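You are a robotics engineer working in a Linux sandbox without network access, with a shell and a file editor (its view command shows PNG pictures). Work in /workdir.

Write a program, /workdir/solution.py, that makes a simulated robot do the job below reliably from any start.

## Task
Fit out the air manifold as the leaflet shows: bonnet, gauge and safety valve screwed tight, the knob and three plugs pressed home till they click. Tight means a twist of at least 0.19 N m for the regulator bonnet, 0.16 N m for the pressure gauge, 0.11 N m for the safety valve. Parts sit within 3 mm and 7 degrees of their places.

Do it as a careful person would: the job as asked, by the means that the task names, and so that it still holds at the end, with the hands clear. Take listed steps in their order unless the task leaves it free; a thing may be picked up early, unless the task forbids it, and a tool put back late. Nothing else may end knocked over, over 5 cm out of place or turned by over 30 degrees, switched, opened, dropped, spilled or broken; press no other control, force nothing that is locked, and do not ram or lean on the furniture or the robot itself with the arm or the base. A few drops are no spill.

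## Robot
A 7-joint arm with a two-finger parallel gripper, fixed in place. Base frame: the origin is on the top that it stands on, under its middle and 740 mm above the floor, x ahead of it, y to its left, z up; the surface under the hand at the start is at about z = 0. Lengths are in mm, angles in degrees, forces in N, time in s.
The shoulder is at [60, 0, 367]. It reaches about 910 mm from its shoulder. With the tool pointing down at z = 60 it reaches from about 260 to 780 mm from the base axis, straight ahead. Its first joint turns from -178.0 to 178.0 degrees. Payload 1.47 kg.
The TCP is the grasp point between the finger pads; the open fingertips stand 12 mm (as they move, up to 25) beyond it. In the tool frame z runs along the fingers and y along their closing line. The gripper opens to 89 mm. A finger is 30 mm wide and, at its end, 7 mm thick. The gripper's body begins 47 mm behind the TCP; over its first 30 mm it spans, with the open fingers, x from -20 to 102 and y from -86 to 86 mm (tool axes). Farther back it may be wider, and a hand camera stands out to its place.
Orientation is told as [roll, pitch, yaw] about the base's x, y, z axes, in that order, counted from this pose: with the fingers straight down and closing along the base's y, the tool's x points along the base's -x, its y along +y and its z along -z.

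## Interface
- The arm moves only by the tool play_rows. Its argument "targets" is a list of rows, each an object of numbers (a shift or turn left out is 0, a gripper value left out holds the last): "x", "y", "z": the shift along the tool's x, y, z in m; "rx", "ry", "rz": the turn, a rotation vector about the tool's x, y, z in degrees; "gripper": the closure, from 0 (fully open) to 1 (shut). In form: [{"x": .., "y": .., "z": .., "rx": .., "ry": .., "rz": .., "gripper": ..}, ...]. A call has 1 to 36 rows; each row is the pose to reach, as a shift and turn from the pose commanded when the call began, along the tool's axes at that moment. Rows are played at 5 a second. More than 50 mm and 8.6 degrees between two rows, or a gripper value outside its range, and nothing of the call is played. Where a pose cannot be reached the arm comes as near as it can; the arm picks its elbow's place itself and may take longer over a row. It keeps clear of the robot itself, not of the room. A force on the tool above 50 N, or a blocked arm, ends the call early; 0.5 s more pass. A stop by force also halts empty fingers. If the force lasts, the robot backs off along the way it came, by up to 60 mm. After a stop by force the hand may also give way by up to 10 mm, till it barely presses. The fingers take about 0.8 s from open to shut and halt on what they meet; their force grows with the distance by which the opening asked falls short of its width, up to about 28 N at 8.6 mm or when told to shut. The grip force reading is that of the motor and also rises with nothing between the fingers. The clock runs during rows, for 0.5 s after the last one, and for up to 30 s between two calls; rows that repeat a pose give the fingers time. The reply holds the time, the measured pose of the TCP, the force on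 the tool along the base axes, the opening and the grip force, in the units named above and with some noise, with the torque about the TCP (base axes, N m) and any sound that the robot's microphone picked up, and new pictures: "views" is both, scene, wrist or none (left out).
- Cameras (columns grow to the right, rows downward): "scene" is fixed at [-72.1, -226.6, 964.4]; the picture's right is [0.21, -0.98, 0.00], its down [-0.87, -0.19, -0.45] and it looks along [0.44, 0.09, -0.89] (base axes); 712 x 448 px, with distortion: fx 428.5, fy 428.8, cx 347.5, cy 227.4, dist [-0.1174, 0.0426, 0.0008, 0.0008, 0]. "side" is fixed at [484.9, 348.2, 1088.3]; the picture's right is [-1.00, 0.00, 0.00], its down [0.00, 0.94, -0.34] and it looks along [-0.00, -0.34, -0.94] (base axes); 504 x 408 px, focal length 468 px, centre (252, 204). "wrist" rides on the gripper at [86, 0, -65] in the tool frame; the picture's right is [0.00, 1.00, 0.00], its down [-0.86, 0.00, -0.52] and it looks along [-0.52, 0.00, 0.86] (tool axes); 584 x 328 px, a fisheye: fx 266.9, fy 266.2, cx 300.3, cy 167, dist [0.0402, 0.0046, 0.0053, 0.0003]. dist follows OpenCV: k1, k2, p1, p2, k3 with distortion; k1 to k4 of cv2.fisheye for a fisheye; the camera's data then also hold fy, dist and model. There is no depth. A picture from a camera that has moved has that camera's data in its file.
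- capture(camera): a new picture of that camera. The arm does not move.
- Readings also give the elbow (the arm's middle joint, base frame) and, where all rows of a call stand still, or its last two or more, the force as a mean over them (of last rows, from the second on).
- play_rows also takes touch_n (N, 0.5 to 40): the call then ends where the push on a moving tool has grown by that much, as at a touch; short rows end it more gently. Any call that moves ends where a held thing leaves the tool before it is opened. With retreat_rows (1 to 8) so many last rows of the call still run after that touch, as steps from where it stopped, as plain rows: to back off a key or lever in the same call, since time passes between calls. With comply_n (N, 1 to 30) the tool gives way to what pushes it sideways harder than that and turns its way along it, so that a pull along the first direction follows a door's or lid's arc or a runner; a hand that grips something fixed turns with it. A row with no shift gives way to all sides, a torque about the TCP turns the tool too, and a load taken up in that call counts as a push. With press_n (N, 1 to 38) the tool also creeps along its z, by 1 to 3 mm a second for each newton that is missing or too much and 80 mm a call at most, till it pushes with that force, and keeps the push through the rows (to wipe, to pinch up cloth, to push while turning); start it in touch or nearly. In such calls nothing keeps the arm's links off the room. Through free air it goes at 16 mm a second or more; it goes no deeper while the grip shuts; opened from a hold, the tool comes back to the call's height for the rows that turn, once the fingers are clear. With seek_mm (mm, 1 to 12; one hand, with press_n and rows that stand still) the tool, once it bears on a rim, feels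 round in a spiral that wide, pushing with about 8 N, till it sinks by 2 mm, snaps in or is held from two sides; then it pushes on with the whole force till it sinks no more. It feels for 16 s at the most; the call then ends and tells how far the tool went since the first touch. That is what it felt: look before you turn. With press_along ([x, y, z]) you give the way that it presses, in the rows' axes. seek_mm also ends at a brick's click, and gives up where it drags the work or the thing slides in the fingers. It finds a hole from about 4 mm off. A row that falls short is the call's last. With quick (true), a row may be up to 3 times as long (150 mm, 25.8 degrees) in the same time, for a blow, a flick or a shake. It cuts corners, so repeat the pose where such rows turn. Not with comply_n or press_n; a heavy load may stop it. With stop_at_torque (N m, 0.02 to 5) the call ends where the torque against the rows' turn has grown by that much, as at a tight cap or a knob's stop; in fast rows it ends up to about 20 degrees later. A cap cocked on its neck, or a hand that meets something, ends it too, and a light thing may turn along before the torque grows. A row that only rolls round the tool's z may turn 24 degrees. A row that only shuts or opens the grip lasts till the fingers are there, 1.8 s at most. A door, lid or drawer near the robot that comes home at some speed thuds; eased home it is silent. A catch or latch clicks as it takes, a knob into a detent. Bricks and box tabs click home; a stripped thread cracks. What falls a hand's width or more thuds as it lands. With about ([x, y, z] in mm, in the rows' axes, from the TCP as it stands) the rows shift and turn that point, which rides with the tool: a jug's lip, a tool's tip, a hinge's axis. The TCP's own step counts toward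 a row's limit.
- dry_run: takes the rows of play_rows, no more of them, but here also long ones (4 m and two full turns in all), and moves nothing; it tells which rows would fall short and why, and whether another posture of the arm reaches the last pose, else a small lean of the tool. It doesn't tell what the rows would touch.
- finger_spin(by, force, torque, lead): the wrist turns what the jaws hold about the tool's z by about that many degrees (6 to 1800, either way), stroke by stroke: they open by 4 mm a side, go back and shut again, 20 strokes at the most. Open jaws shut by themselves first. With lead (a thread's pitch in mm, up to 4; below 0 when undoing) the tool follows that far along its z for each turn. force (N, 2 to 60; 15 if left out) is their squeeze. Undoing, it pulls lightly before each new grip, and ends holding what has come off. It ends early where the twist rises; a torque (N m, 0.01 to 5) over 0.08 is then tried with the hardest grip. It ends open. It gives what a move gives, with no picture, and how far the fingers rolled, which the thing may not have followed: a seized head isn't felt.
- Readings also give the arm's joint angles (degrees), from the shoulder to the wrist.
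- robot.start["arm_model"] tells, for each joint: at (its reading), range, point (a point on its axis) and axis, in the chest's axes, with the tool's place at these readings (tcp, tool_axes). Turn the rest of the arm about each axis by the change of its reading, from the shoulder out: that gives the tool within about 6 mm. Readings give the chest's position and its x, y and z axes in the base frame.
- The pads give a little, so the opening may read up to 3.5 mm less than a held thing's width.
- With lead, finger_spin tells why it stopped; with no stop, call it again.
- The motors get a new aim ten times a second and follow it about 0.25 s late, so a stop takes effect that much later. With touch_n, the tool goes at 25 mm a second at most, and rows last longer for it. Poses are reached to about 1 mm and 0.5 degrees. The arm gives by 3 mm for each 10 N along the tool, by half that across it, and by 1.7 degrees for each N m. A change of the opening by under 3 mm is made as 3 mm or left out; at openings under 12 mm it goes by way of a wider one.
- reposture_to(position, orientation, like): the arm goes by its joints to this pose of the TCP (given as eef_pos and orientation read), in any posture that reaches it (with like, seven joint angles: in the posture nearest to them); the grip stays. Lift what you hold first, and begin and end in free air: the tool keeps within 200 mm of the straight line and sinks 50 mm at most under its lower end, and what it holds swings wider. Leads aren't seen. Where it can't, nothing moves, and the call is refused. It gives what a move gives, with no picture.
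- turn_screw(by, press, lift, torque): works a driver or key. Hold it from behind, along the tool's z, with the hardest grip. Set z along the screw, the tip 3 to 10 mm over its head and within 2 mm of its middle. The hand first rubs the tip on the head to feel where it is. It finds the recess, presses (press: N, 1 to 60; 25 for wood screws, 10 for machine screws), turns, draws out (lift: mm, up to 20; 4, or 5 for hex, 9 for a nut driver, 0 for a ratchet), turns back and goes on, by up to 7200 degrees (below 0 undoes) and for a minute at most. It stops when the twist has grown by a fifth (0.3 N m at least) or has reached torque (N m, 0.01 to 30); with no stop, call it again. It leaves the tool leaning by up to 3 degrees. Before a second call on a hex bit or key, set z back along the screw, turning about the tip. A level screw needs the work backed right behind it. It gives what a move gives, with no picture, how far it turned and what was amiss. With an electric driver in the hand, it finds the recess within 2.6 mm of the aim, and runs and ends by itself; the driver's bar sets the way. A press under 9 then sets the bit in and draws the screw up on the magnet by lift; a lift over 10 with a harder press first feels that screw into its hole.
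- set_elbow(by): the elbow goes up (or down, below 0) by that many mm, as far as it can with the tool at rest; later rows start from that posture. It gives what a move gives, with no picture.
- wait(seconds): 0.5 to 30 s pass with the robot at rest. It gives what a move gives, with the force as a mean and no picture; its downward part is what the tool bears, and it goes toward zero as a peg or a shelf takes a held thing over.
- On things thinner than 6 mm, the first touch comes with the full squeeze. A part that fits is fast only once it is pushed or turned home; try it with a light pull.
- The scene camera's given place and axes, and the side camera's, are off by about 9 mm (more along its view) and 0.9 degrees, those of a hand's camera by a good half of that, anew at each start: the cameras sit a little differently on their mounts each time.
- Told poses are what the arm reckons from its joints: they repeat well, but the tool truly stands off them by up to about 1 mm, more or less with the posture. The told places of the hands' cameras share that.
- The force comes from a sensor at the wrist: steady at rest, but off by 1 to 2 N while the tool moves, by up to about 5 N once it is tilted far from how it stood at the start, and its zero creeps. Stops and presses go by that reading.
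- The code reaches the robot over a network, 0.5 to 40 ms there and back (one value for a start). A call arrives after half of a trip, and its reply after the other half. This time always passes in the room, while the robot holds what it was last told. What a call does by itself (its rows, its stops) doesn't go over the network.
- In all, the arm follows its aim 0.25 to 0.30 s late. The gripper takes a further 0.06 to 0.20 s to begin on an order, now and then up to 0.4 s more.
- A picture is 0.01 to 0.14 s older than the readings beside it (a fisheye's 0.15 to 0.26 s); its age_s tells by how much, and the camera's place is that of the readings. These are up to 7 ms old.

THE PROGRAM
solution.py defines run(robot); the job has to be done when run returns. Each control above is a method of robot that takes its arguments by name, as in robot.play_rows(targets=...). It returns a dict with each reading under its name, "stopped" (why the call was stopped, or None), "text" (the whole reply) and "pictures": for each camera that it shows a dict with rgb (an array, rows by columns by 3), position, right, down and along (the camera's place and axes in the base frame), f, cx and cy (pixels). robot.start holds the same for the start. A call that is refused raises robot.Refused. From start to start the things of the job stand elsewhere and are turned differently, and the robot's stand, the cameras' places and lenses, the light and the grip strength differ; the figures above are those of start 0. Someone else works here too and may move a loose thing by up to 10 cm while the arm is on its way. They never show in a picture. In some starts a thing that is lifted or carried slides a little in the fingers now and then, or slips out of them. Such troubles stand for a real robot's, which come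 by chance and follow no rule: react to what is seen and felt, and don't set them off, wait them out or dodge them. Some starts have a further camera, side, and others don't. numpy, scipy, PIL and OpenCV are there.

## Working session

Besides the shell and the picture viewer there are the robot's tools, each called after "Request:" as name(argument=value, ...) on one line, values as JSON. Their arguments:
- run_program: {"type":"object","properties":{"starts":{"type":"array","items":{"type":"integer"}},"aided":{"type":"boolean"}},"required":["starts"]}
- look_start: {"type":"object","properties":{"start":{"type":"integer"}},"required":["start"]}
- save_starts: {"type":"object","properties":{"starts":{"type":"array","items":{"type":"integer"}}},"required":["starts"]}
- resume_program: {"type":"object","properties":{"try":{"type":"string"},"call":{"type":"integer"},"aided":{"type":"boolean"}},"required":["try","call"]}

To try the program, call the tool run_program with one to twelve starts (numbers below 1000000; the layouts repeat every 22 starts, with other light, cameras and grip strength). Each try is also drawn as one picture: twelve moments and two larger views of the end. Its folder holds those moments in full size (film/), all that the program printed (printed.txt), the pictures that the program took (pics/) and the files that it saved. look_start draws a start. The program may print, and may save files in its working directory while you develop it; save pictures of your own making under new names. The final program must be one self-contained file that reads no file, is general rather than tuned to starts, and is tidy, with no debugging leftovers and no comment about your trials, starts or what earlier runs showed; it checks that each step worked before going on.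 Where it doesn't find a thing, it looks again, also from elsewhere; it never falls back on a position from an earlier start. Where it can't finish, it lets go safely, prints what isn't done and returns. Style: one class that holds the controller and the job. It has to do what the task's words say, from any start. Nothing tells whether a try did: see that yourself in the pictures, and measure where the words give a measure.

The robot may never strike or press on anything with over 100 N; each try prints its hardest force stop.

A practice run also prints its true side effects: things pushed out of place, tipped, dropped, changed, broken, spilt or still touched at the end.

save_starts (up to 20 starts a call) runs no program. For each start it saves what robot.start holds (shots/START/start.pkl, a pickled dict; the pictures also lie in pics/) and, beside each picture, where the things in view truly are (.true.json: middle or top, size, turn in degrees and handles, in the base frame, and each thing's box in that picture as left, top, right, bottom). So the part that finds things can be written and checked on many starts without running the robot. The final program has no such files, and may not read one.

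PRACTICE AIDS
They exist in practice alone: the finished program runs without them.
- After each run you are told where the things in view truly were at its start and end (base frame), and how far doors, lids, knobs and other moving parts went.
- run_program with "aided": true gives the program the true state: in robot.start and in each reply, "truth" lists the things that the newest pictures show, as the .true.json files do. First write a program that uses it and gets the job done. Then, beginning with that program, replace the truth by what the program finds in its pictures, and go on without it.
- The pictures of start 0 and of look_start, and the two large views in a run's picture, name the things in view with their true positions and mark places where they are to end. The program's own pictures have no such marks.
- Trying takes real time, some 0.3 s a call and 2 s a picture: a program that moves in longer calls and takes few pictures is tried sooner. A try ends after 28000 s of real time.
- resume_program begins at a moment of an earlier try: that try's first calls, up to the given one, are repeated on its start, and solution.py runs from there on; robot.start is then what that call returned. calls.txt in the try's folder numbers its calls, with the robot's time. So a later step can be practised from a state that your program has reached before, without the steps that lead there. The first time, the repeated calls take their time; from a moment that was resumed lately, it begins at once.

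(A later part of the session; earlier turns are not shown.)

Request:
run_program(starts=[1012,1013,1014,1015,1016,1017,1018,1019,1020,1021,1022,1023], aided=false)

```text
start 1012: the program ran to its end; ended at 1621 s after 1098 calls; force stops 0; side effects: none; picture: runs/043_start1012/film.png
truly, at the start (base frame, mm): valve poppet middle [406.0, -177.0, 18.0], turned -11.0 degrees; nylon piston middle [567.0, 6.0, 13.0], turned -9.0 degrees; coil spring middle [568.0, 90.0, 14.0], turned -77.0 degrees; spring seat middle [720.0, -205.0, 9.0], turned -56.0 degrees; regulator bonnet middle [842.0, -142.0, 21.0], turned -124.0 degrees; regulator knob middle [431.0, -48.0, 10.0], turned -147.0 degrees; pressure gauge middle [644.0, -153.0, 21.0], turned -179.0 degrees; safety valve middle [306.0, -55.0, 11.0], turned 162.0 degrees; blanking plug middle [194.0, -32.0, 9.0], turned -152.0 degrees; blanking plug middle [64.0, -251.0, 9.0], turned 57.0 degrees; blanking plug middle [227.0, -300.0, 9.0], turned -51.0 degrees; leaflet middle [368.0, -449.0, 133.0], turned 176.0 degrees; plug block middle [270.0, -230.0, 12.0], turned 180.0 degrees; drilled block middle [550.0, -230.0, 9.0], turned 180.0 degrees
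truly, at the end (base frame, mm): valve poppet middle [525.0, -110.0, 40.0], turned -56.0 degrees; nylon piston middle [526.0, -110.0, 59.0], turned -53.0 degrees; coil spring middle [526.0, -110.0, 76.0], turned 133.0 degrees; spring seat middle [526.0, -110.0, 90.0], turned -26.0 degrees; regulator bonnet middle [525.0, -110.0, 76.0], turned 119.0 degrees; regulator knob middle [525.0, -110.0, 115.0], turned 122.0 degrees; pressure gauge middle [455.0, -110.0, 45.0], turned -37.0 degrees; safety valve middle [395.0, -110.0, 50.0], turned -116.0 degrees; blanking plug middle [350.0, -110.0, 65.0], turned 60.0 degrees; blanking plug middle [270.0, -110.0, 65.0], turned -80.0 degrees; blanking plug middle [310.0, -110.0, 65.0], turned 64.0 degrees; plug block middle [270.0, -230.0, 12.0], turned 180.0 degrees; drilled block middle [550.0, -230.0, 9.0], turned 180.0 degrees; leaflet middle [368.0, -449.0, 133.0], turned 176.0 degrees
Trying again: stopped in row 6: the held thing left the tool; the commanded pose is now the measured one.
Trying again: the piston has moved.
Trying again: the piston has moved.
Trying again: the piston has moved.
Trying again: the piston has moved.
Trying again: the piston has moved.
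Trying again: the piston has moved.
Trying again: something is in the gauge's place.
Trying again: the gauge was not in its place.
Done: the manifold is fitted out.

start 1013: the program ran to its end; ended at 1148 s after 746 calls; force stops 0; side effects: none; picture: runs/043_start1013/film.png
truly, at the start (base frame, mm): valve poppet middle [829.0, 130.0, 18.0], turned -180.0 degrees; nylon piston middle [500.0, 123.0, 13.0], turned 70.0 degrees; coil spring middle [423.0, 245.0, 14.0], turned -149.0 degrees; spring seat middle [463.0, 311.0, 9.0], turned 27.0 degrees; regulator bonnet middle [684.0, 375.0, 21.0], turned -78.0 degrees; regulator knob middle [388.0, 210.0, 10.0], turned -139.0 degrees; pressure gauge middle [539.0, 424.0, 21.0], turned 149.0 degrees; safety valve middle [543.0, 297.0, 11.0], turned 160.0 degrees; blanking plug middle [287.0, 196.0, 9.0], turned -176.0 degrees; blanking plug middle [556.0, 41.0, 9.0], turned 89.0 degrees; blanking plug middle [281.0, -140.0, 9.0], turned -145.0 degrees
truly, at the end (base frame, mm): valve poppet middle [520.0, 223.0, 40.0], turned -135.0 degrees; nylon piston middle [521.0, 223.0, 59.0], turned -35.0 degrees; coil spring middle [521.0, 223.0, 76.0], turned 151.0 degrees; spring seat middle [521.0, 224.0, 90.0], turned -33.0 degrees; regulator bonnet middle [520.0, 223.0, 76.0], turned 129.0 degrees; regulator knob middle [520.0, 223.0, 115.0], turned -154.0 degrees; pressure gauge middle [470.0, 173.0, 45.0], turned 20.0 degrees; safety valve middle [428.0, 131.0, 50.0], turned -38.0 degrees; blanking plug middle [396.0, 99.0, 65.0], turned -60.0 degrees; blanking plug middle [368.0, 71.0, 65.0], turned -104.0 degrees; blanking plug middle [340.0, 42.0, 66.0], turned -139.0 degrees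; plug block middle [424.0, -43.0, 12.0], turned -135.0 degrees; leaflet middle [602.0, -151.0, 133.0], turned -136.0 degrees; drilled block middle [622.0, 155.0, 9.0], turned -135.0 degrees
Done: the manifold is fitted out.

start 1014: the program ran to its end; ended at 1191 s after 794 calls; force stops 0; side effects: none; picture: runs/043_start1014/film.png
truly, at the start (base frame, mm): valve poppet middle [702.0, -82.0, 18.0], turned 150.0 degrees; nylon piston middle [643.0, 84.0, 13.0], turned -104.0 degrees; coil spring middle [624.0, 20.0, 14.0], turned 165.0 degrees; spring seat middle [688.0, -311.0, 9.0], turned -32.0 degrees; regulator bonnet middle [741.0, 34.0, 21.0], turned 105.0 degrees; regulator knob middle [123.0, -330.0, 10.0], turned 48.0 degrees; pressure gauge middle [619.0, -134.0, 21.0], turned 158.0 degrees; safety valve middle [297.0, -285.0, 11.0], turned 19.0 degrees; blanking plug middle [364.0, -30.0, 9.0], turned -5.0 degrees; blanking plug middle [473.0, -166.0, 9.0], turned 134.0 degrees; blanking plug middle [198.0, -123.0, 9.0], turned 18.0 degrees; leaflet middle [416.0, -447.0, 133.0], turned 180.0 degrees; plug block middle [270.0, -230.0, 12.0], turned 180.0 degrees; drilled block middle [550.0, -230.0, 9.0], turned 180.0 degrees
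truly, at the end (base frame, mm): valve poppet middle [525.0, -110.0, 40.0], turned -21.0 degrees; nylon piston middle [525.0, -110.0, 59.0], turned 120.0 degrees; coil spring middle [525.0, -110.0, 76.0], turned -60.0 degrees; spring seat middle [526.0, -110.0, 90.0], turned 28.0 degrees; regulator bonnet middle [525.0, -110.0, 76.0], turned 51.0 degrees; regulator knob middle [525.0, -110.0, 115.0], turned 107.0 degrees; pressure gauge middle [455.0, -110.0, 45.0], turned 79.0 degrees; safety valve middle [395.0, -110.0, 50.0], turned -88.0 degrees; blanking plug middle [270.0, -110.0, 66.0], turned 93.0 degrees; blanking plug middle [350.0, -110.0, 65.0], turned 104.0 degrees; blanking plug middle [310.0, -110.0, 65.0], turned 88.0 degrees; plug block middle [270.0, -230.0, 12.0], turned 180.0 degrees; drilled block middle [550.0, -230.0, 9.0], turned 180.0 degrees; leaflet middle [416.0, -447.0, 133.0], turned 180.0 degrees
Done: the manifold is fitted out.

start 1015: the program ran to its end; ended at 1243 s after 823 calls; force stops 0; side effects: none; picture: runs/043_start1015/film.png
truly, at the start (base frame, mm): valve poppet middle [234.0, -391.0, 18.0], turned 142.0 degrees; nylon piston middle [674.0, -363.0, 13.0], turned 6.0 degrees; coil spring middle [467.0, -151.0, 14.0], turned -72.0 degrees; spring seat middle [327.0, -68.0, 9.0], turned 108.0 degrees; regulator bonnet middle [541.0, 6.0, 21.0], turned 151.0 degrees; regulator knob middle [67.0, -179.0, 10.0], turned -114.0 degrees; pressure gauge middle [659.0, -219.0, 21.0], turned -76.0 degrees; safety valve middle [302.0, -347.0, 11.0], turned 89.0 degrees; blanking plug middle [-4.0, -346.0, 9.0], turned 162.0 degrees; blanking plug middle [270.0, -117.0, 9.0], turned -131.0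 degrees; blanking plug middle [215.0, -277.0, 9.0], turned -107.0 degrees
truly, at the end (base frame, mm): valve poppet middle [425.0, -210.0, 40.0], turned 113.0 degrees; nylon piston middle [426.0, -211.0, 59.0], turned 6.0 degrees; coil spring middle [426.0, -210.0, 76.0], turned -177.0 degrees; spring seat middle [425.0, -210.0, 90.0], turned 21.0 degrees; regulator bonnet middle [425.0, -210.0, 76.0], turned 125.0 degrees; regulator knob middle [425.0, -210.0, 115.0], turned 126.0 degrees; pressure gauge middle [355.0, -210.0, 45.0], turned -146.0 degrees; safety valve middle [295.0, -210.0, 50.0], turned -86.0 degrees; blanking plug middle [170.0, -210.0, 65.0], turned -75.0 degrees; blanking plug middle [250.0, -210.0, 65.0], turned 45.0 degrees; blanking plug middle [210.0, -210.0, 65.0], turned -65.0 degrees; plug block middle [170.0, -330.0, 12.0], turned 180.0 degrees; drilled block middle [450.0, -330.0, 9.0], turned 180.0 degrees; leaflet middle [398.0, -548.0, 133.0], turned -177.0 degrees
Trying again: the fingers closed on 0.0 mm, which is not the seat.
Done: the manifold is fitted out.

start 1016: the program ran to its end; ended at 1173 s after 774 calls; force stops 0; side effects: none; picture: runs/043_start1016/film.png
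truly, at the start (base frame, mm): valve poppet middle [445.0, 307.0, 18.0], turned 14.0 degrees; nylon piston middle [567.0, 614.0, 13.0], turned 131.0 degrees; coil spring middle [322.0, 374.0, 14.0], turned -167.0 degrees; spring seat middle [510.0, 322.0, 9.0], turned 166.0 degrees; regulator bonnet middle [588.0, 454.0, 21.0], turned -109.0 degrees; regulator knob middle [258.0, 353.0, 10.0], turned 153.0 degrees; pressure gauge middle [675.0, 323.0, 21.0], turned -51.0 degrees; safety valve middle [595.0, 366.0, 17.0], turned 151.0 degrees; blanking plug middle [271.0, 59.0, 9.0], turned -106.0 degrees; blanking plug middle [451.0, 56.0, 9.0], turned -139.0 degrees; blanking plug middle [459.0, 139.0, 9.0], turned 163.0 degrees; plug block middle [424.0, 170.0, 12.0], turned -135.0 degrees; drilled block middle [651.0, 360.0, 9.0], turned -125.0 degrees; leaflet middle [704.0, 118.0, 133.0], turned -132.0 degrees
truly, at the end (base frame, mm): valve poppet middle [520.0, 435.0, 40.0], turned -30.0 degrees; nylon piston middle [520.0, 435.0, 59.0], turned -139.0 degrees; coil spring middle [520.0, 435.0, 76.0], turned 133.0 degrees; spring seat middle [521.0, 436.0, 90.0], turned 151.0 degrees; regulator bonnet middle [520.0, 435.0, 76.0], turned -84.0 degrees; regulator knob middle [520.0, 435.0, 115.0], turned 153.0 degrees; pressure gauge middle [470.0, 385.0, 45.0], turned -118.0 degrees; safety valve middle [428.0, 343.0, 50.0], turned -66.0 degrees; blanking plug middle [339.0, 255.0, 65.0], turned -44.0 degrees; blanking plug middle [368.0, 283.0, 65.0], turned -45.0 degrees; blanking plug middle [396.0, 311.0, 65.0], turned -65.0 degrees; plug block middle [424.0, 170.0, 12.0], turned -135.0 degrees; drilled block middle [651.0, 360.0, 9.0], turned -125.0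 degrees; leaflet middle [704.0, 118.0, 133.0], turned -132.0 degrees
Done: the manifold is fitted out.

start 1017: the program ran to its end; ended at 1418 s after 931 calls; force stops 0; side effects: none; picture: runs/043_start1017/film.png
truly, at the start (base frame, mm): valve poppet middle [390.0, 64.0, 18.0], turned -46.0 degrees; nylon piston middle [600.0, 340.0, 13.0], turned -164.0 degrees; coil spring middle [690.0, 362.0, 14.0], turned 41.0 degrees; spring seat middle [597.0, 96.0, 9.0], turned -164.0 degrees; regulator bonnet middle [518.0, 261.0, 21.0], turned -120.0 degrees; regulator knob middle [259.0, 205.0, 10.0], turned -72.0 degrees; pressure gauge middle [414.0, 381.0, 21.0], turned 158.0 degrees; safety valve middle [434.0, -29.0, 11.0], turned -71.0 degrees; blanking plug middle [327.0, 229.0, 9.0], turned -4.0 degrees; blanking plug middle [326.0, 6.0, 9.0], turned -161.0 degrees; blanking plug middle [227.0, -192.0, 9.0], turned 57.0 degrees; leaflet middle [667.0, -29.0, 133.0], turned -128.0 degrees; plug block middle [371.0, -40.0, 12.0], turned -134.0 degrees; drilled block middle [578.0, 174.0, 9.0], turned -130.0 degrees
truly, at the end (base frame, mm): valve poppet middle [449.0, 223.0, 40.0], turned -76.0 degrees; nylon piston middle [449.0, 224.0, 59.0], turned 120.0 degrees; coil spring middle [449.0, 224.0, 76.0], turned -75.0 degrees; spring seat middle [449.0, 225.0, 90.0], turned 49.0 degrees; regulator bonnet middle [449.0, 223.0, 76.0], turned -85.0 degrees; regulator knob middle [449.0, 223.0, 115.0], turned -103.0 degrees; pressure gauge middle [400.0, 173.0, 45.0], turned 61.0 degrees; safety valve middle [357.0, 131.0, 50.0], turned -39.0 degrees; blanking plug middle [325.0, 99.0, 65.0], turned 107.0 degrees;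 blanking plug middle [297.0, 71.0, 65.0], turned 99.0 degrees; blanking plug middle [269.0, 42.0, 65.0], turned 25.0 degrees; plug block middle [371.0, -40.0, 12.0], turned -134.0 degrees; drilled block middle [578.0, 174.0, 9.0], turned -130.0 degrees; leaflet middle [667.0, -29.0, 133.0], turned -128.0 degrees
Trying again: the held thing left the tool; the commanded pose is now the measured one.
Trying again: stopped in row 6: the held thing left the tool; the commanded pose is now the measured one.
Done: the manifold is fitted out.

start 1018: the program ran to its end; ended at 1587 s after 1060 calls; force stops 0; side effects: none; picture: runs/043_start1018/film.png
truly, at the start (base frame, mm): valve poppet middle [127.0, 300.0, 18.0], turned -58.0 degrees; nylon piston middle [190.0, 674.0, 13.0], turned -144.0 degrees; coil spring middle [402.0, 503.0, 14.0], turned -2.0 degrees; spring seat middle [307.0, 395.0, 9.0], turned 11.0 degrees; regulator bonnet middle [48.0, 591.0, 21.0], turned -97.0 degrees; regulator knob middle [168.0, 112.0, 10.0], turned -43.0 degrees; pressure gauge middle [-13.0, 443.0, 21.0], turned 157.0 degrees; safety valve middle [375.0, 654.0, 11.0], turned -79.0 degrees; blanking plug middle [247.0, 173.0, 9.0], turned -122.0 degrees; blanking plug middle [169.0, 339.0, 9.0], turned 73.0 degrees; blanking plug middle [300.0, 60.0, 9.0], turned -26.0 degrees; leaflet middle [535.0, 242.0, 133.0], turned -104.0 degrees; plug block middle [330.0, 220.0, 12.0], turned -90.0 degrees
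truly, at the end (base frame, mm): valve poppet middle [210.0, 475.0, 40.0], turned -34.0 degrees; nylon piston middle [210.0, 475.0, 59.0], turned -60.0 degrees; coil spring middle [210.0, 475.0, 76.0], turned -137.0 degrees; spring seat middle [210.0, 475.0, 90.0], turned -49.0 degrees; regulator bonnet middle [210.0, 475.0, 76.0], turned 28.0 degrees; regulator knob middle [210.0, 475.0, 115.0], turned -178.0 degrees; pressure gauge middle [210.0, 405.0, 45.0], turned 45.0 degrees; safety valve middle [210.0, 345.0, 50.0], turned 14.0 degrees; blanking plug middle [210.0, 220.0, 65.0], turned -4.0 degrees; blanking plug middle [210.0, 300.0, 65.0], turned 150.0 degrees; blanking plug middle [210.0, 260.0, 65.0], turned 14.0 degrees; plug block middle [330.0, 220.0, 12.0], turned -90.0 degrees; leaflet middle [535.0, 242.0, 133.0], turned -104.0 degrees; drilled block middle [338.0, 543.0, 9.0], turned -92.0 degrees
Trying again: the held thing left the tool; the commanded pose is now the measured one.
Trying again: the poppet was not in its place.
Trying again: the fingers closed on 0.0 mm, which is not the piston.
Trying again: the held thing left the tool; the commanded pose is now the measured one.
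Trying again: the piston was not in its place.
Trying again: stopped in row 5: the held thing left the tool; the commanded pose is now the measured one.
Done: the manifold is fitted out.

start 1019: the program ran to its end; ended at 1325 s after 859 calls; force stops 0; side effects: none; picture: runs/043_start1019/film.png
truly, at the start (base frame, mm): valve poppet middle [408.0, 411.0, 18.0], turned 14.0 degrees; nylon piston middle [202.0, 579.0, 13.0], turned 53.0 degrees; coil spring middle [434.0, 645.0, 14.0], turned -133.0 degrees; spring seat middle [214.0, 634.0, 9.0], turned -43.0 degrees; regulator bonnet middle [20.0, 498.0, 21.0], turned -34.0 degrees; regulator knob middle [79.0, 259.0, 10.0], turned -164.0 degrees; pressure gauge middle [360.0, 702.0, 21.0], turned -41.0 degrees; safety valve middle [168.0, 462.0, 11.0], turned -87.0 degrees; blanking plug middle [290.0, 372.0, 9.0], turned 170.0 degrees; blanking plug middle [291.0, 19.0, 9.0], turned -34.0 degrees; blanking plug middle [370.0, 368.0, 9.0], turned -108.0 degrees; leaflet middle [546.0, 357.0, 133.0], turned -86.0 degrees; plug block middle [330.0, 220.0, 12.0], turned -90.0 degrees; drilled block middle [330.0, 500.0, 9.0], turned -90.0 degrees
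truly, at the end (base frame, mm): valve poppet middle [209.0, 475.0, 40.0], turned -76.0 degrees; nylon piston middle [210.0, 475.0, 59.0], turned 38.0 degrees; coil spring middle [209.0, 476.0, 76.0], turned -104.0 degrees; spring seat middle [210.0, 476.0, 90.0], turned -88.0 degrees; regulator bonnet middle [210.0, 475.0, 76.0], turned -43.0 degrees; regulator knob middle [210.0, 475.0, 115.0], turned 61.0 degrees; pressure gauge middle [210.0, 405.0, 45.0], turned 38.0 degrees; safety valve middle [210.0, 345.0, 50.0], turned 16.0 degrees; blanking plug middle [210.0, 260.0, 65.0], turned -78.0 degrees; blanking plug middle [210.0, 220.0, 65.0], turned -31.0 degrees; blanking plug middle [210.0, 300.0, 65.0], turned 133.0 degrees; plug block middle [330.0, 220.0, 12.0], turned -90.0 degrees; drilled block middle [330.0, 500.0, 9.0], turned -90.0 degrees; leaflet middle [546.0, 357.0, 133.0], turned -86.0 degrees
Trying again: the valve is no longer there.
Done: the manifold is fitted out.

start 1020: the program ran to its end; ended at 1430 s after 956 calls; force stops 0; side effects: none; picture: runs/043_start1020/film.png
truly, at the start (base frame, mm): valve poppet middle [359.0, 268.0, 18.0], turned -118.0 degrees; nylon piston middle [291.0, 131.0, 13.0], turned -42.0 degrees; coil spring middle [610.0, 299.0, 14.0], turned -124.0 degrees; spring seat middle [568.0, 242.0, 9.0], turned 145.0 degrees; regulator bonnet middle [669.0, 361.0, 21.0], turned -178.0 degrees; regulator knob middle [240.0, 26.0, 10.0], turned -167.0 degrees; pressure gauge middle [487.0, 371.0, 21.0], turned -43.0 degrees; safety valve middle [749.0, 189.0, 11.0], turned 27.0 degrees; blanking plug middle [500.0, 265.0, 9.0], turned -111.0 degrees; blanking plug middle [440.0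, 40.0, 9.0], turned 129.0 degrees; blanking plug middle [241.0, -106.0, 9.0], turned -107.0 degrees
truly, at the end (base frame, mm): valve poppet middle [520.0, 222.0, 40.0], turned -132.0 degrees; nylon piston middle [520.0, 222.0, 59.0], turned -87.0 degrees; coil spring middle [520.0, 223.0, 76.0], turned 116.0 degrees; spring seat middle [521.0, 223.0, 90.0], turned 146.0 degrees; regulator bonnet middle [520.0, 223.0, 76.0], turned -27.0 degrees; regulator knob middle [520.0, 223.0, 115.0], turned 58.0 degrees; pressure gauge middle [470.0, 173.0, 45.0], turned -113.0 degrees; safety valve middle [428.0, 131.0, 50.0], turned -15.0 degrees; blanking plug middle [396.0, 99.0, 65.0], turned -129.0 degrees; blanking plug middle [340.0, 42.0, 65.0], turned 131.0 degrees; blanking plug middle [368.0, 71.0, 65.0], turned -62.0 degrees; plug block middle [424.0, -43.0, 12.0], turned -135.0 degrees; leaflet middle [612.0, -94.0, 133.0], turned -135.0 degrees; drilled block middle [622.0, 155.0, 9.0], turned -135.0 degrees
Trying again: the held thing left the tool; the commanded pose is now the measured one.
Trying again: the poppet was not in its place.
Trying again: the held thing left the tool; the commanded pose is now the measured one.
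Done: the manifold is fitted out.

start 1021: the program ran to its end; ended at 1304 s after 856 calls; force stops 0; side effects: none; picture: runs/043_start1021/film.png
truly, at the start (base frame, mm): valve poppet middle [416.0, 483.0, 18.0], turned 132.0 degrees; nylon piston middle [88.0, 463.0, 13.0], turned -55.0 degrees; coil spring middle [85.0, 397.0, 14.0], turned 76.0 degrees; spring seat middle [34.0, 713.0, 9.0], turned 38.0 degrees; regulator bonnet middle [131.0, 569.0, 21.0], turned -88.0 degrees; regulator knob middle [152.0, 212.0, 10.0], turned 54.0 degrees; pressure gauge middle [119.0, 675.0, 21.0], turned 117.0 degrees; safety valve middle [396.0, 429.0, 11.0], turned -107.0 degrees; blanking plug middle [260.0, 544.0, 9.0], turned -166.0 degrees; blanking plug middle [258.0, 393.0, 9.0], turned 40.0 degrees; blanking plug middle [144.0, 340.0, 9.0], turned 150.0 degrees
truly, at the end (base frame, mm): valve poppet middle [210.0, 575.0, 40.0], turned 117.0 degrees; nylon piston middle [210.0, 576.0, 59.0], turned -99.0 degrees; coil spring middle [210.0, 576.0, 76.0], turned 60.0 degrees; spring seat middle [210.0, 576.0, 90.0], turned 9.0 degrees; regulator bonnet middle [210.0, 575.0, 76.0], turned 96.0 degrees; regulator knob middle [210.0, 575.0, 115.0], turned -7.0 degrees; pressure gauge middle [210.0, 505.0, 45.0], turned 32.0 degrees; safety valve middle [210.0, 445.0, 50.0], turned 156.0 degrees; blanking plug middle [210.0, 400.0, 65.0], turned 148.0 degrees; blanking plug middle [210.0, 320.0, 65.0], turned -164.0 degrees; blanking plug middle [210.0, 360.0, 65.0], turned -138.0 degrees; plug block middle [348.0, 316.0, 12.0], turned -92.0 degrees; drilled block middle [330.0, 600.0, 9.0], turned -90.0 degrees; leaflet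 middle [554.0, 533.0, 133.0], turned -94.0 degrees
Trying again: stopped in row 5: the held thing left the tool; the commanded pose is now the measured one.
Trying again: stopped in row 6: the held thing left the tool; the commanded pose is now the measured one.
Done: the manifold is fitted out.

start 1022: the program ran to its end; ended at 1292 s after 854 calls; force stops 0; side effects: none; picture: runs/043_start1022/film.png
truly, at the start (base frame, mm): valve poppet middle [770.0, 173.0, 18.0], turned -24.0 degrees; nylon piston middle [303.0, 235.0, 13.0], turned -63.0 degrees; coil spring middle [534.0, 434.0, 14.0], turned 112.0 degrees; spring seat middle [676.0, 363.0, 9.0], turned -12.0 degrees; regulator bonnet middle [784.0, 309.0, 21.0], turned -15.0 degrees; regulator knob middle [352.0, 138.0, 10.0], turned -82.0 degrees; pressure gauge middle [461.0, 356.0, 21.0], turned -174.0 degrees; safety valve middle [610.0, 227.0, 11.0], turned 154.0 degrees; blanking plug middle [397.0, -153.0, 9.0], turned 27.0 degrees; blanking plug middle [172.0, -92.0, 9.0], turned -107.0 degrees; blanking plug middle [213.0, 43.0, 9.0], turned 164.0 degrees; drilled block middle [587.0, 120.0, 9.0], turned -135.0 degrees
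truly, at the end (base frame, mm): valve poppet middle [485.0, 188.0, 40.0], turned -128.0 degrees; nylon piston middle [485.0, 188.0, 59.0], turned -123.0 degrees; coil spring middle [485.0, 188.0, 76.0], turned 36.0 degrees; spring seat middle [485.0, 189.0, 90.0], turned 93.0 degrees; regulator bonnet middle [484.0, 187.0, 76.0], turned -97.0 degrees; regulator knob middle [484.0, 187.0, 115.0], turned -142.0 degrees; pressure gauge middle [435.0, 138.0, 45.0], turned -33.0 degrees; safety valve middle [392.0, 95.0, 50.0], turned -76.0 degrees; blanking plug middle [332.0, 35.0, 65.0], turned 100.0 degrees; blanking plug middle [304.0, 7.0, 65.0], turned 119.0 degrees; blanking plug middle [361.0, 64.0, 65.0], turned -86.0 degrees; plug block middle [389.0, -78.0, 12.0], turned -135.0 degrees; leaflet middle [596.0, -185.0, 133.0], turned -138.0 degrees; drilled block middle [587.0, 120.0, 9.0], turned -135.0 degrees
Done: the manifold is fitted out.

start 1023: the program ran to its end; ended at 1225 s after 808 calls; force stops 0; side effects: none; picture: runs/043_start1023/film.png
truly, at the start (base frame, mm): valve poppet middle [687.0, -206.0, 18.0], turned -79.0 degrees; nylon piston middle [661.0, -58.0, 13.0], turned -51.0 degrees; coil spring middle [469.0, 50.0, 14.0], turned -20.0 degrees; spring seat middle [709.0, -69.0, 9.0], turned -94.0 degrees; regulator bonnet middle [725.0, -398.0, 21.0], turned 140.0 degrees; regulator knob middle [434.0, -54.0, 10.0], turned 12.0 degrees; pressure gauge middle [765.0, -225.0, 21.0], turned 41.0 degrees; safety valve middle [233.0, -281.0, 11.0], turned -155.0 degrees; blanking plug middle [148.0, -174.0, 9.0], turned -63.0 degrees; blanking plug middle [561.0, -344.0, 9.0], turned 142.0 degrees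; blanking plug middle [180.0, -227.0, 9.0], turned 103.0 degrees; plug block middle [363.0, -295.0, 12.0], turned -168.0 degrees
truly, at the end (base frame, mm): valve poppet middle [575.0, -160.0, 40.0], turned 176.0 degrees; nylon piston middle [576.0, -160.0, 59.0], turned -141.0 degrees; coil spring middle [576.0, -160.0, 76.0], turned -155.0 degrees; spring seat middle [576.0, -161.0, 90.0], turned -124.0 degrees; regulator bonnet middle [575.0, -160.0, 76.0], turned 166.0 degrees; regulator knob middle [575.0, -160.0, 115.0], turned -48.0 degrees; pressure gauge middle [505.0, -160.0, 45.0], turned 47.0 degrees; safety valve middle [445.0, -160.0, 50.0], turned -68.0 degrees; blanking plug middle [320.0, -160.0, 65.0], turned 102.0 degrees; blanking plug middle [400.0, -160.0, 65.0], turned -90.0 degrees; blanking plug middle [360.0, -160.0, 65.0], turned 95.0 degrees; plug block middle [363.0, -295.0, 12.0], turned -168.0 degrees; drilled block middle [600.0, -280.0, 9.0], turned 180.0 degrees; leaflet middle [431.0, -514.0, 133.0], turned 178.0 degrees
Trying again: the valve is no longer there.
Done: the manifold is fitted out.
```

View /workdir/runs/043_start1012/film.png

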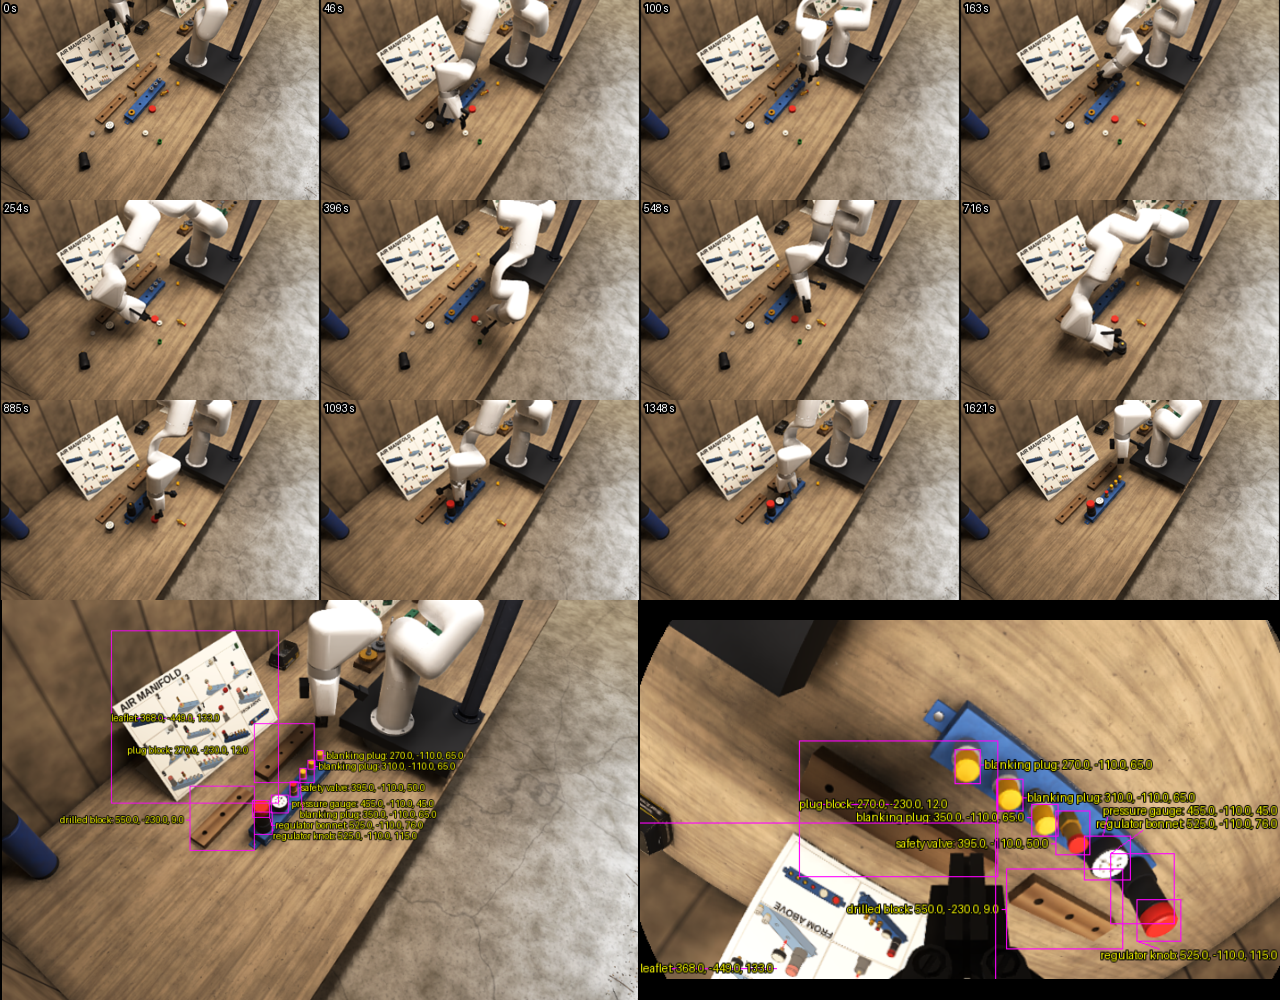

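```bash
cd /workdir && ls runs/043_start1012 && head -c 1500 runs/043_start1012/calls.txt && echo && grep -n -i "click\|thud\|crack" runs/043_start1012/calls.txt | cut -c1-220 | head -30; cp solution.py /tmp/sol_043.py
```

```text
calls.txt
film
film.png
pics
printed.txt
solution.py
1 1.8 s play_rows
2 3.4 s reposture_to
3 4.8 s reposture_to
4 5.8 s wait
5 5.8 s capture
6 8.2 s reposture_to
7 9.2 s wait
8 9.2 s capture
9 10.9 s reposture_to
10 12.2 s reposture_to
11 13.2 s wait
12 13.3 s capture
13 16.0 s reposture_to
14 17.0 s wait
15 17.0 s capture
16 21.8 s reposture_to
17 24.4 s reposture_to
18 26.9 s reposture_to
19 28.0 s wait
20 28.0 s capture
21 30.3 s reposture_to
22 32.1 s reposture_to
23 33.1 s wait
24 33.1 s capture
25 35.7 s reposture_to
26 36.7 s wait
27 36.7 s capture
28 38.9 s reposture_to
29 40.7 s reposture_to
30 41.7 s wait
31 41.8 s capture
32 43.7 s reposture_to
33 45.9 s reposture_to
34 48.2 s reposture_to
35 49.2 s wait
36 49.2 s capture
37 51.6 s reposture_to
38 52.6 s wait
39 52.6 s capture
40 54.7 s reposture_to
41 56.4 s reposture_to
42 57.4 s wait
43 57.5 s capture
44 62.7 s reposture_to
45 63.7 s wait
46 63.7 s capture
47 66.2 s reposture_to
48 67.2 s wait
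49 67.2 s capture
50 69.7 s reposture_to
51 70.7 s wait
52 70.7 s capture
53 72.1 s reposture_to
54 73.1 s wait
55 73.2 s capture
56 75.7 s reposture_to
57 77.2 s reposture_to
58 78.3 s wait
59 78.3 s capture
60 79.8 s reposture_to
61 80.8 s wait
62 80.8 s capture
63 91.3 s reposture_to
64 92.3 s wait
65 92.3 s capture
66 95.1 s reposture_to
67 96.1 s wait
68 96.2 s capture
69 100.5 s play_rows
70 102.5 s reposture_to
71 103.5 s play_rows
72 104.5 s wait
73 104.6 s capture
74 105.7 s play_rows
75 108.0 s play_rows
76 109.6 s play_rows
77 110.8 s play_rows
78 112.5 s play_ro
```

```bash
cd /workdir && cat src/h_job.py
```

```text
    # ------------------------------------------------------------------------------ the job

    def carry(self, part, x, patience=100):
        """Takes a part and puts it in its place, or down on the bench where it needs a new grip."""
        grip, pick, drop = self.plan(part, self.at(x, 0, 0), patience)
        self.take(part, grip, pick)
        if not drop.final:
            return self.put_down(drop)
        try:
            self.put_in(drop)
        finally:
            self.fitted.append(standing(part.kind, self.at(x, 0, FEET[part.kind][2])))

    def bring(self, kind, x):
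        """Finds a part and gets it into its place."""
        for count in range(1, 7):
            self.carry(self.find(kind, self.position), x, 100 * count)
            if len(self.fitted) > self.done:
                return
        raise RuntimeError(f"the {kind} could not be stood up")

    def secure(self, part):
        """Checks by touch that the part which was put in last is in its place, and makes it fast."""
        missed, entered, home = FEET[part.kind]
        excess = self.touch_top(part)
        if not -2.5 < excess < entered - home + min(3, 0.6 * (missed - entered)):
            self.leave()
            self.fitted.pop()
            if abs(home + excess - missed) < 4:
                self.carry(standing(part.kind, along(part, excess)), STEPS[self.done][1])
            raise RuntimeError(f"the {part.kind} was not in its place")
        if part.kind in PRESSED and not (self.press(part) or self.press(part)):
            raise RuntimeError(f"the {part.kind} does not click home")
        self.leave()
        if part.kind in TIGHT:
            twist = self.screw(part, excess)
            self.leave()
            if twist < 1.15 * TIGHT[part.kind] or abs(self.touch_top(part)) > 1.5:
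                raise RuntimeError(f"the {part.kind} is not screwed tight")
            self.leave()
        self.done += 1

    def put_aside(self, part):
        grip, pick, drop = self.plan(part, None, 100)
        self.take(part, grip, pick)
        self.put_down(drop)

    def clear_top(self):
        """Moves parts away that have come to lie on top of the manifold."""
        for guess in [part for part in self.loose if self.floor_under(part) == BODY_TOP]:
            part = self.inspect(guess)
            if part and self.floor_under(part) == BODY_TOP:
                self.put_aside(part)

    def clear_sides(self):
        """Moves parts away that could not be taken once others are fitted beside them."""
        for guess in list(self.loose):
            x, y, _ = (guess.middle - self.origin) @ turn(UP, self.yaw)
            last = max(index for index, (kind, _) in enumerate(STEPS) if kind == guess.kind)
            nearer = guess.middle + 2.5 * unit(self.at(np.clip(x, 0, FITTINGS[-1]), 0, guess.middle[2]) - guess.middle)
            if last and -90 < x < 330 and abs(y) < 90 and self.hemmed_in(guess, nearer, last):
                for _ in range(3):
                    try:
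                        self.put_aside(self.find(guess.kind, guess.middle))
                        break
                    except RuntimeError as trouble:
                        self.recover(trouble)

    def hemmed_in(self, part, middle, index):
        """Whether a part with its middle here could not go straight to its place after the steps before this one."""
        self.fitted = [standing(kind, self.at(x, 0, FEET[kind][2])) for kind, x in STEPS[:index]]
        seen, part.middle = part.middle, middle
        try:
            return not self.plan(part, self.at(STEPS[index][1], 0, 0), 100)[2].final
        except RuntimeError:
            return True
        finally:
            self.fitted, part.middle = [], seen

    def free_hand(self):
        """Gets the hand clear and empty after a step has failed."""
        if self.opening < 5:
            self.hold = None
        elif not self.hold and self.reply["grip_force"] > 8:
            self.grip(self.opening + 9)
        self.leave()
        if self.hold:
            held, solids = self.hold.held, self.solids()
            part = part_at(held.kind, self.position + self.axes @ held.middle, self.axes @ held.axis)
            drops = (self.drop_for(self.hold, goal, solids) for goal in self.goals_for(part, None, solids))
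            self.put_down(next(filter(None, drops), None) or self.way_back)

    def recover(self, trouble):
        """Frees the hand; the top of an open stack is to be checked again."""
        print(f"Trying again: {trouble}.")
        for _ in range(5):
            with contextlib.suppress(RuntimeError):
                self.free_hand()
                break
        if self.hold:
            raise RuntimeError(f"the {self.hold.held.kind} could not be put down")
        self.done = min(self.done, len(self.fitted))
        if 0 < self.done == len(self.fitted) <= len(STACKED):
            self.done -= 1

    def prepare(self):
        self.find_manifold()
        self.find_leaflet()
        self.calibrate()
        self.survey()
        self.clear_sides()

    def assemble(self):
        """Works through the leaflet's steps, trying each one again where it fails."""
        failures = [0] * len(STEPS)
        while self.done < len(STEPS):
            step = self.done
            try:
                if failures[step] % 3 == 2:
                    self.survey()
                if failures[step] % 3 == 2 or not failures[step]:
                    self.clear_top()
                if step < len(self.fitted):
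                    self.secure(self.fitted[step])
                else:
                    self.bring(*STEPS[step])
            except RuntimeError as trouble:
                self.recover(trouble)
                failures[step] += 1
                if failures[step] > 8:
                    raise

    def run(self):
        try:
            self.prepare()
            self.assemble()
            print("Done: the manifold is fitted out.")
        except RuntimeError as trouble:
            print(f"Not done: {', '.join(kind for kind, _ in STEPS[self.done:])} ({trouble}).")
        with contextlib.suppress(RuntimeError):
            if self.hold:
                self.feel(self.position * [1, 1, 0], 4, 10)
                self.grip(self.opening + 12)
            self.move(self.position + 60 * UP)


def run(robot):
    ManifoldFitter(robot).run()
```

```bash
cd /workdir && grep -n "finger_spin" runs/043_start1012/calls.txt | tr '\n' ';'; ls runs/043_start1012/pics | wc -l; ls runs/043_start1012/pics | tail -5
```

```text
250
878_wrist.png
881_wrist.json
881_wrist.png
885_wrist.json
885_wrist.png
```

```bash
cd /workdir && cat src/g_hands.py
```

```text
    # ------------------------------------------------------------------------------ handling

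    def arrive(self, joints, opening=None):
        """Travels to the posture from which the hand goes down."""
        if opening is not None and self.opening > opening - 4:
            self.grip(opening and opening + 6)
        route = self.route_to(joints)
        if not route:
            raise RuntimeError("there is no way there")
        self.travel(route)
        if opening:
            self.grip(opening)
        self.way_out = self.position

    def leave(self):
        """Goes back to where the hand came down from."""
        if self.way_out is not None:
            self.move(self.way_out, step=10)
        self.way_out = None

    def sink(self, position, force=3, step=1.5):
        """Goes gently towards a position till it bears on something; tells whether it does."""
        for _ in range(8):
            start = self.position
            if self.feel(position, force, step):
                if np.linalg.norm(self.position - start) < 1.5:
                    return True
            elif np.linalg.norm(self.position - position) < 0.1:
                break
        return False

    def last_look(self, part):
        """The shift and turn that a picture from just above adds to a part's pose."""
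        view = self.alone(self.snap(), part)
        if match(view, part) < -0.3:
            raise RuntimeError(f"the {part.kind} is no longer there")

        def shifted(values):
            return part_shapes(part_at(part.kind, part.middle + [*values[:2], 0], turn(UP, values[2]) @ part.axis))

        fits = []
        for views in ([view], part.views + [view]):
            score = scorer(views, part.middle, reach_of([part.kind]))
            fits.append(climb(lambda values: score(shifted(values)), np.zeros(3), [1, 1, 3])[0])
        if np.linalg.norm(fits[0][:2]) > 5 and match(view, part) < 0.7 * part.match:
            raise RuntimeError(f"the {part.kind} has moved")
        return np.r_[fits[1][:2], 0], turn(UP, fits[1][2] * (abs(part.axis[2]) < 0.9))

    def take(self, part, grip, pick):
        """Picks up a loose part."""
        self.bad_grips.append((part.middle, grip.axes))
        self.arrive(pick.joints, pick.opening)
        shift, swing = self.last_look(part)
        position = part.middle + shift + swing @ (pick.position - part.middle)
        self.move(position + pick.way * 0.9, swing @ pick.axes)
        if self.feel(position + pick.way * 0.15, 6) or self.feel(position, 4, 2):
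            if np.linalg.norm(self.position - position) > 3:
                raise RuntimeError(f"the fingers met something beside the {part.kind}")
            self.move(self.position + 0.7 * UP)
        self.grip(0)
        if not (5 if grip.slant is None else grip.width - 2.5) < self.opening < grip.width + 2:
            raise RuntimeError(f"the fingers closed on {self.opening} mm, which is not the {part.kind}")
        self.loose = [other for other in self.loose if other is not part]
        self.hold, self.way_out = grip, self.position + pick.way
        self.way_back = Record(**vars(pick), part=part)
        self.leave()
        self.check_hold()
        self.bad_grips.pop()

    def check_hold(self):
        if self.opening < 5:
            kind, self.hold = self.hold.held.kind, None
            raise RuntimeError(f"the {kind} has slipped out")

    def let_go(self, drop):
        self.grip(drop.opening)
        self.hold = None
        self.leave()

    def put_down(self, drop):
        """Sets the held part down on the bench."""
        self.arrive(drop.joints)
        self.check_hold()
        if not self.feel(drop.position + 8 * unit(drop.way), 4):
            self.sink(drop.position - 4 * UP)
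        if self.position[2] - drop.position[2] > 15:
            self.bumps.append(rod(drop.part.middle * [1, 1, 0], drop.part.middle + self.position - drop.position, 15))
            raise RuntimeError("something is in the way on the bench")
        self.let_go(drop)
        drop.part.sight, drop.part.match = 0.5, 1.0
        self.loose.append(drop.part)

    def put_in(self, drop):
        """Feels the held part into its place and lets go."""
        kind = drop.part.kind
        depth = FEET[kind][0] - FEET[kind][1]
        self.arrive(drop.joints)
        self.check_hold()
        self.feel(drop.position + (depth + 4) * UP, 3, 4)
        offsets, heights = [5 * heading(self.yaw)] * (kind in ("gauge", "valve")) + PROBES, []
        for offset in offsets:
            heights.append(self.probe(drop.position + offset, depth, kind))
            if heights[-1] < max(heights) - 0.65 * depth or (depth > 5 and heights[-1] < 0.3 * depth):
                break
            if len(heights) > 7 and min(heights) < np.median(heights) - 0.45 * depth:
                self.probe(drop.position + offsets[np.argmin(heights)], depth, kind)
                break
        else:
            raise RuntimeError(f"the {kind} does not go in")
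        self.way_out = self.position + drop.way
        self.let_go(drop)

    def probe(self, position, depth, kind):
        """Lifts the held part clear of its place and tries it at a position; returns how far above that it stops."""
        lifted = self.position + max(2, position[2] + depth + 3 - self.position[2]) * UP
        if np.linalg.norm((position - lifted)[:2]) > 0.1:
            self.play([(lifted, self.axes)] * 2 + [(np.r_[position[:2], lifted[2]], self.axes)])
        if not self.sink(position - 7 * UP):
            raise RuntimeError(f"the {kind} finds nothing to rest on")
        if self.measured[0][2] > position[2] + depth + 8:
            raise RuntimeError(f"something is in the {kind}'s place")
        if kind == "plug":
            self.feel(self.position - 14 * UP, 10, 1.5)
        return self.measured[0][2] - position[2]

    # ------------------------------------------------------------------------------ fastening

    def touch_top(self, part):
        """Touches a fitted part with the shut fingertips; returns how far it stands above its home."""
        position = along(part, length_of(part.kind)) + fingertip(0) * UP
        options = self.upright_postures(position, 40, 0, self.solids(but=part))
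        self.arrive(min(options, key=lambda option: self.effort(option[0]) - 40 * min(option[1], 8))[0], 0)
        if not self.feel(position + (FEET[part.kind][1] - FEET[part.kind][2] + 3) * UP, 3, 4):
            self.sink(position - 6 * UP)
        return self.measured[0][2] - position[2]

    def press(self, part):
        """Presses the part under the shut fingertips; tells whether it has clicked home."""
        start = self.position
        for force, rows in PUSHES:
            stopped = self.play([(self.position, self.axes)] * rows, press_n=force)
            clicked = any(sound in self.reply["text"].partition("heard")[2] for sound in ("snap", "click"))
            if clicked or stopped:
                break
        self.position = self.measured[0] - ARM_GIVE * self.reply["force"][2] * UP
        self.move(start + 4 * UP, step=5)
        self.position = self.measured[0]
        self.sink(start - 15 * UP)
        excess = self.measured[0][2] - fingertip(0) - along(part, length_of(part.kind))[2]
        return -2.5 < excess < (2.5 if clicked or part.kind == "plug" else 0.6)

    def twist(self, angle, step=20, lead=PITCH, **options):
        """Turns the hand clockwise, following a thread; returns how far it turned and whether it was stopped."""
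        start, axes = self.position, self.axes
        angles = np.linspace(0, angle, int(np.ceil(abs(angle) / step)) + 1)[1:]
        rows = [{"rz": float(part), "z": float(lead * part / 360000)} for part in angles]
        stopped = self.send(rows, start - lead * angle / 360 * UP, axes @ turn(UP, angle), **options)
        if stopped and "torque" not in stopped:
            raise RuntimeError(stopped)
        if stopped:
            angle = (bearing(axes[:, 0]) - bearing(self.axes[:, 0]) + 10) % 360 - 10
            self.position, self.axes = start - lead * angle / 360 * UP, axes @ turn(UP, angle)
        return angle, bool(stopped)

    def torque(self, count=3):
        """The twist on the tool against a clockwise turn, as the mean of a few readings."""
        return np.mean([self.read(self.robot.wait(seconds=0.5))["ft_torque"][2] for _ in range(count)])

    def screw(self, part, excess):
        """Screws in a part that stands so far above its home, stroke by stroke; returns the last twist."""
        start, end, radius, _ = SECTIONS[part.kind][HOLDS[part.kind][0]]
        opening, wanted = 2 * radius + 10, 1.5 * TIGHT[part.kind]
        lowest = along(part, max(start + 4, end - 24)) + fingertip(2 * radius) * UP
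        options = self.upright_postures(lowest, length_of(part.kind) - start + 25, opening, self.solids(but=part))
        runs = itertools.groupby(options, lambda option: option[1] > 3.5)
        arc = max(([joints for joints, _ in run] for free, run in runs if free), key=len, default=[])[:55]
        if len(arc) < 5:
            raise RuntimeError(f"there is no room to turn the {part.kind}")
        span, needed = arc[-1][6] - arc[0][6], max(0, excess) / PITCH * 360
        self.arrive(arc[0], opening)
        if self.feel(lowest + max(0, excess) * UP, 5):
            raise RuntimeError(f"the fingers met something beside the {part.kind}")
        zero, stroke, seated, twists = self.torque(), None, False, [0]
        while needed > -720 and twists[-1] < wanted and len(twists) < 60:
            if stroke is None:
                self.grip(0)
                if abs(self.opening - 2 * radius) > 4:
                    raise RuntimeError(f"the {part.kind} is not between the fingers")
                stroke = 0
            if seated:
                angle = self.twist(4)[0]
                twists.append(self.torque(3 if twists[-1] > wanted / 2 else 1) - zero)
                seated = len(twists) < 5 or max(twists[-4:]) > 0.06
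            elif needed > 270:
                angle, seated = self.twist(min(span - stroke, needed - 240), stop_at_torque=0.09)
            else:
                angle, seated = self.twist(span - stroke, 8, stop_at_torque=0.07)
            needed, stroke = needed - angle, stroke + angle
            if span - stroke < 4 and twists[-1] < wanted:
                self.grip(opening)
                self.twist(-stroke, lead=0)
                self.move(lowest + max(0, needed) / 360 * PITCH * UP)
                stroke = None
        self.grip(opening)
        return max(twists[-8:])
```

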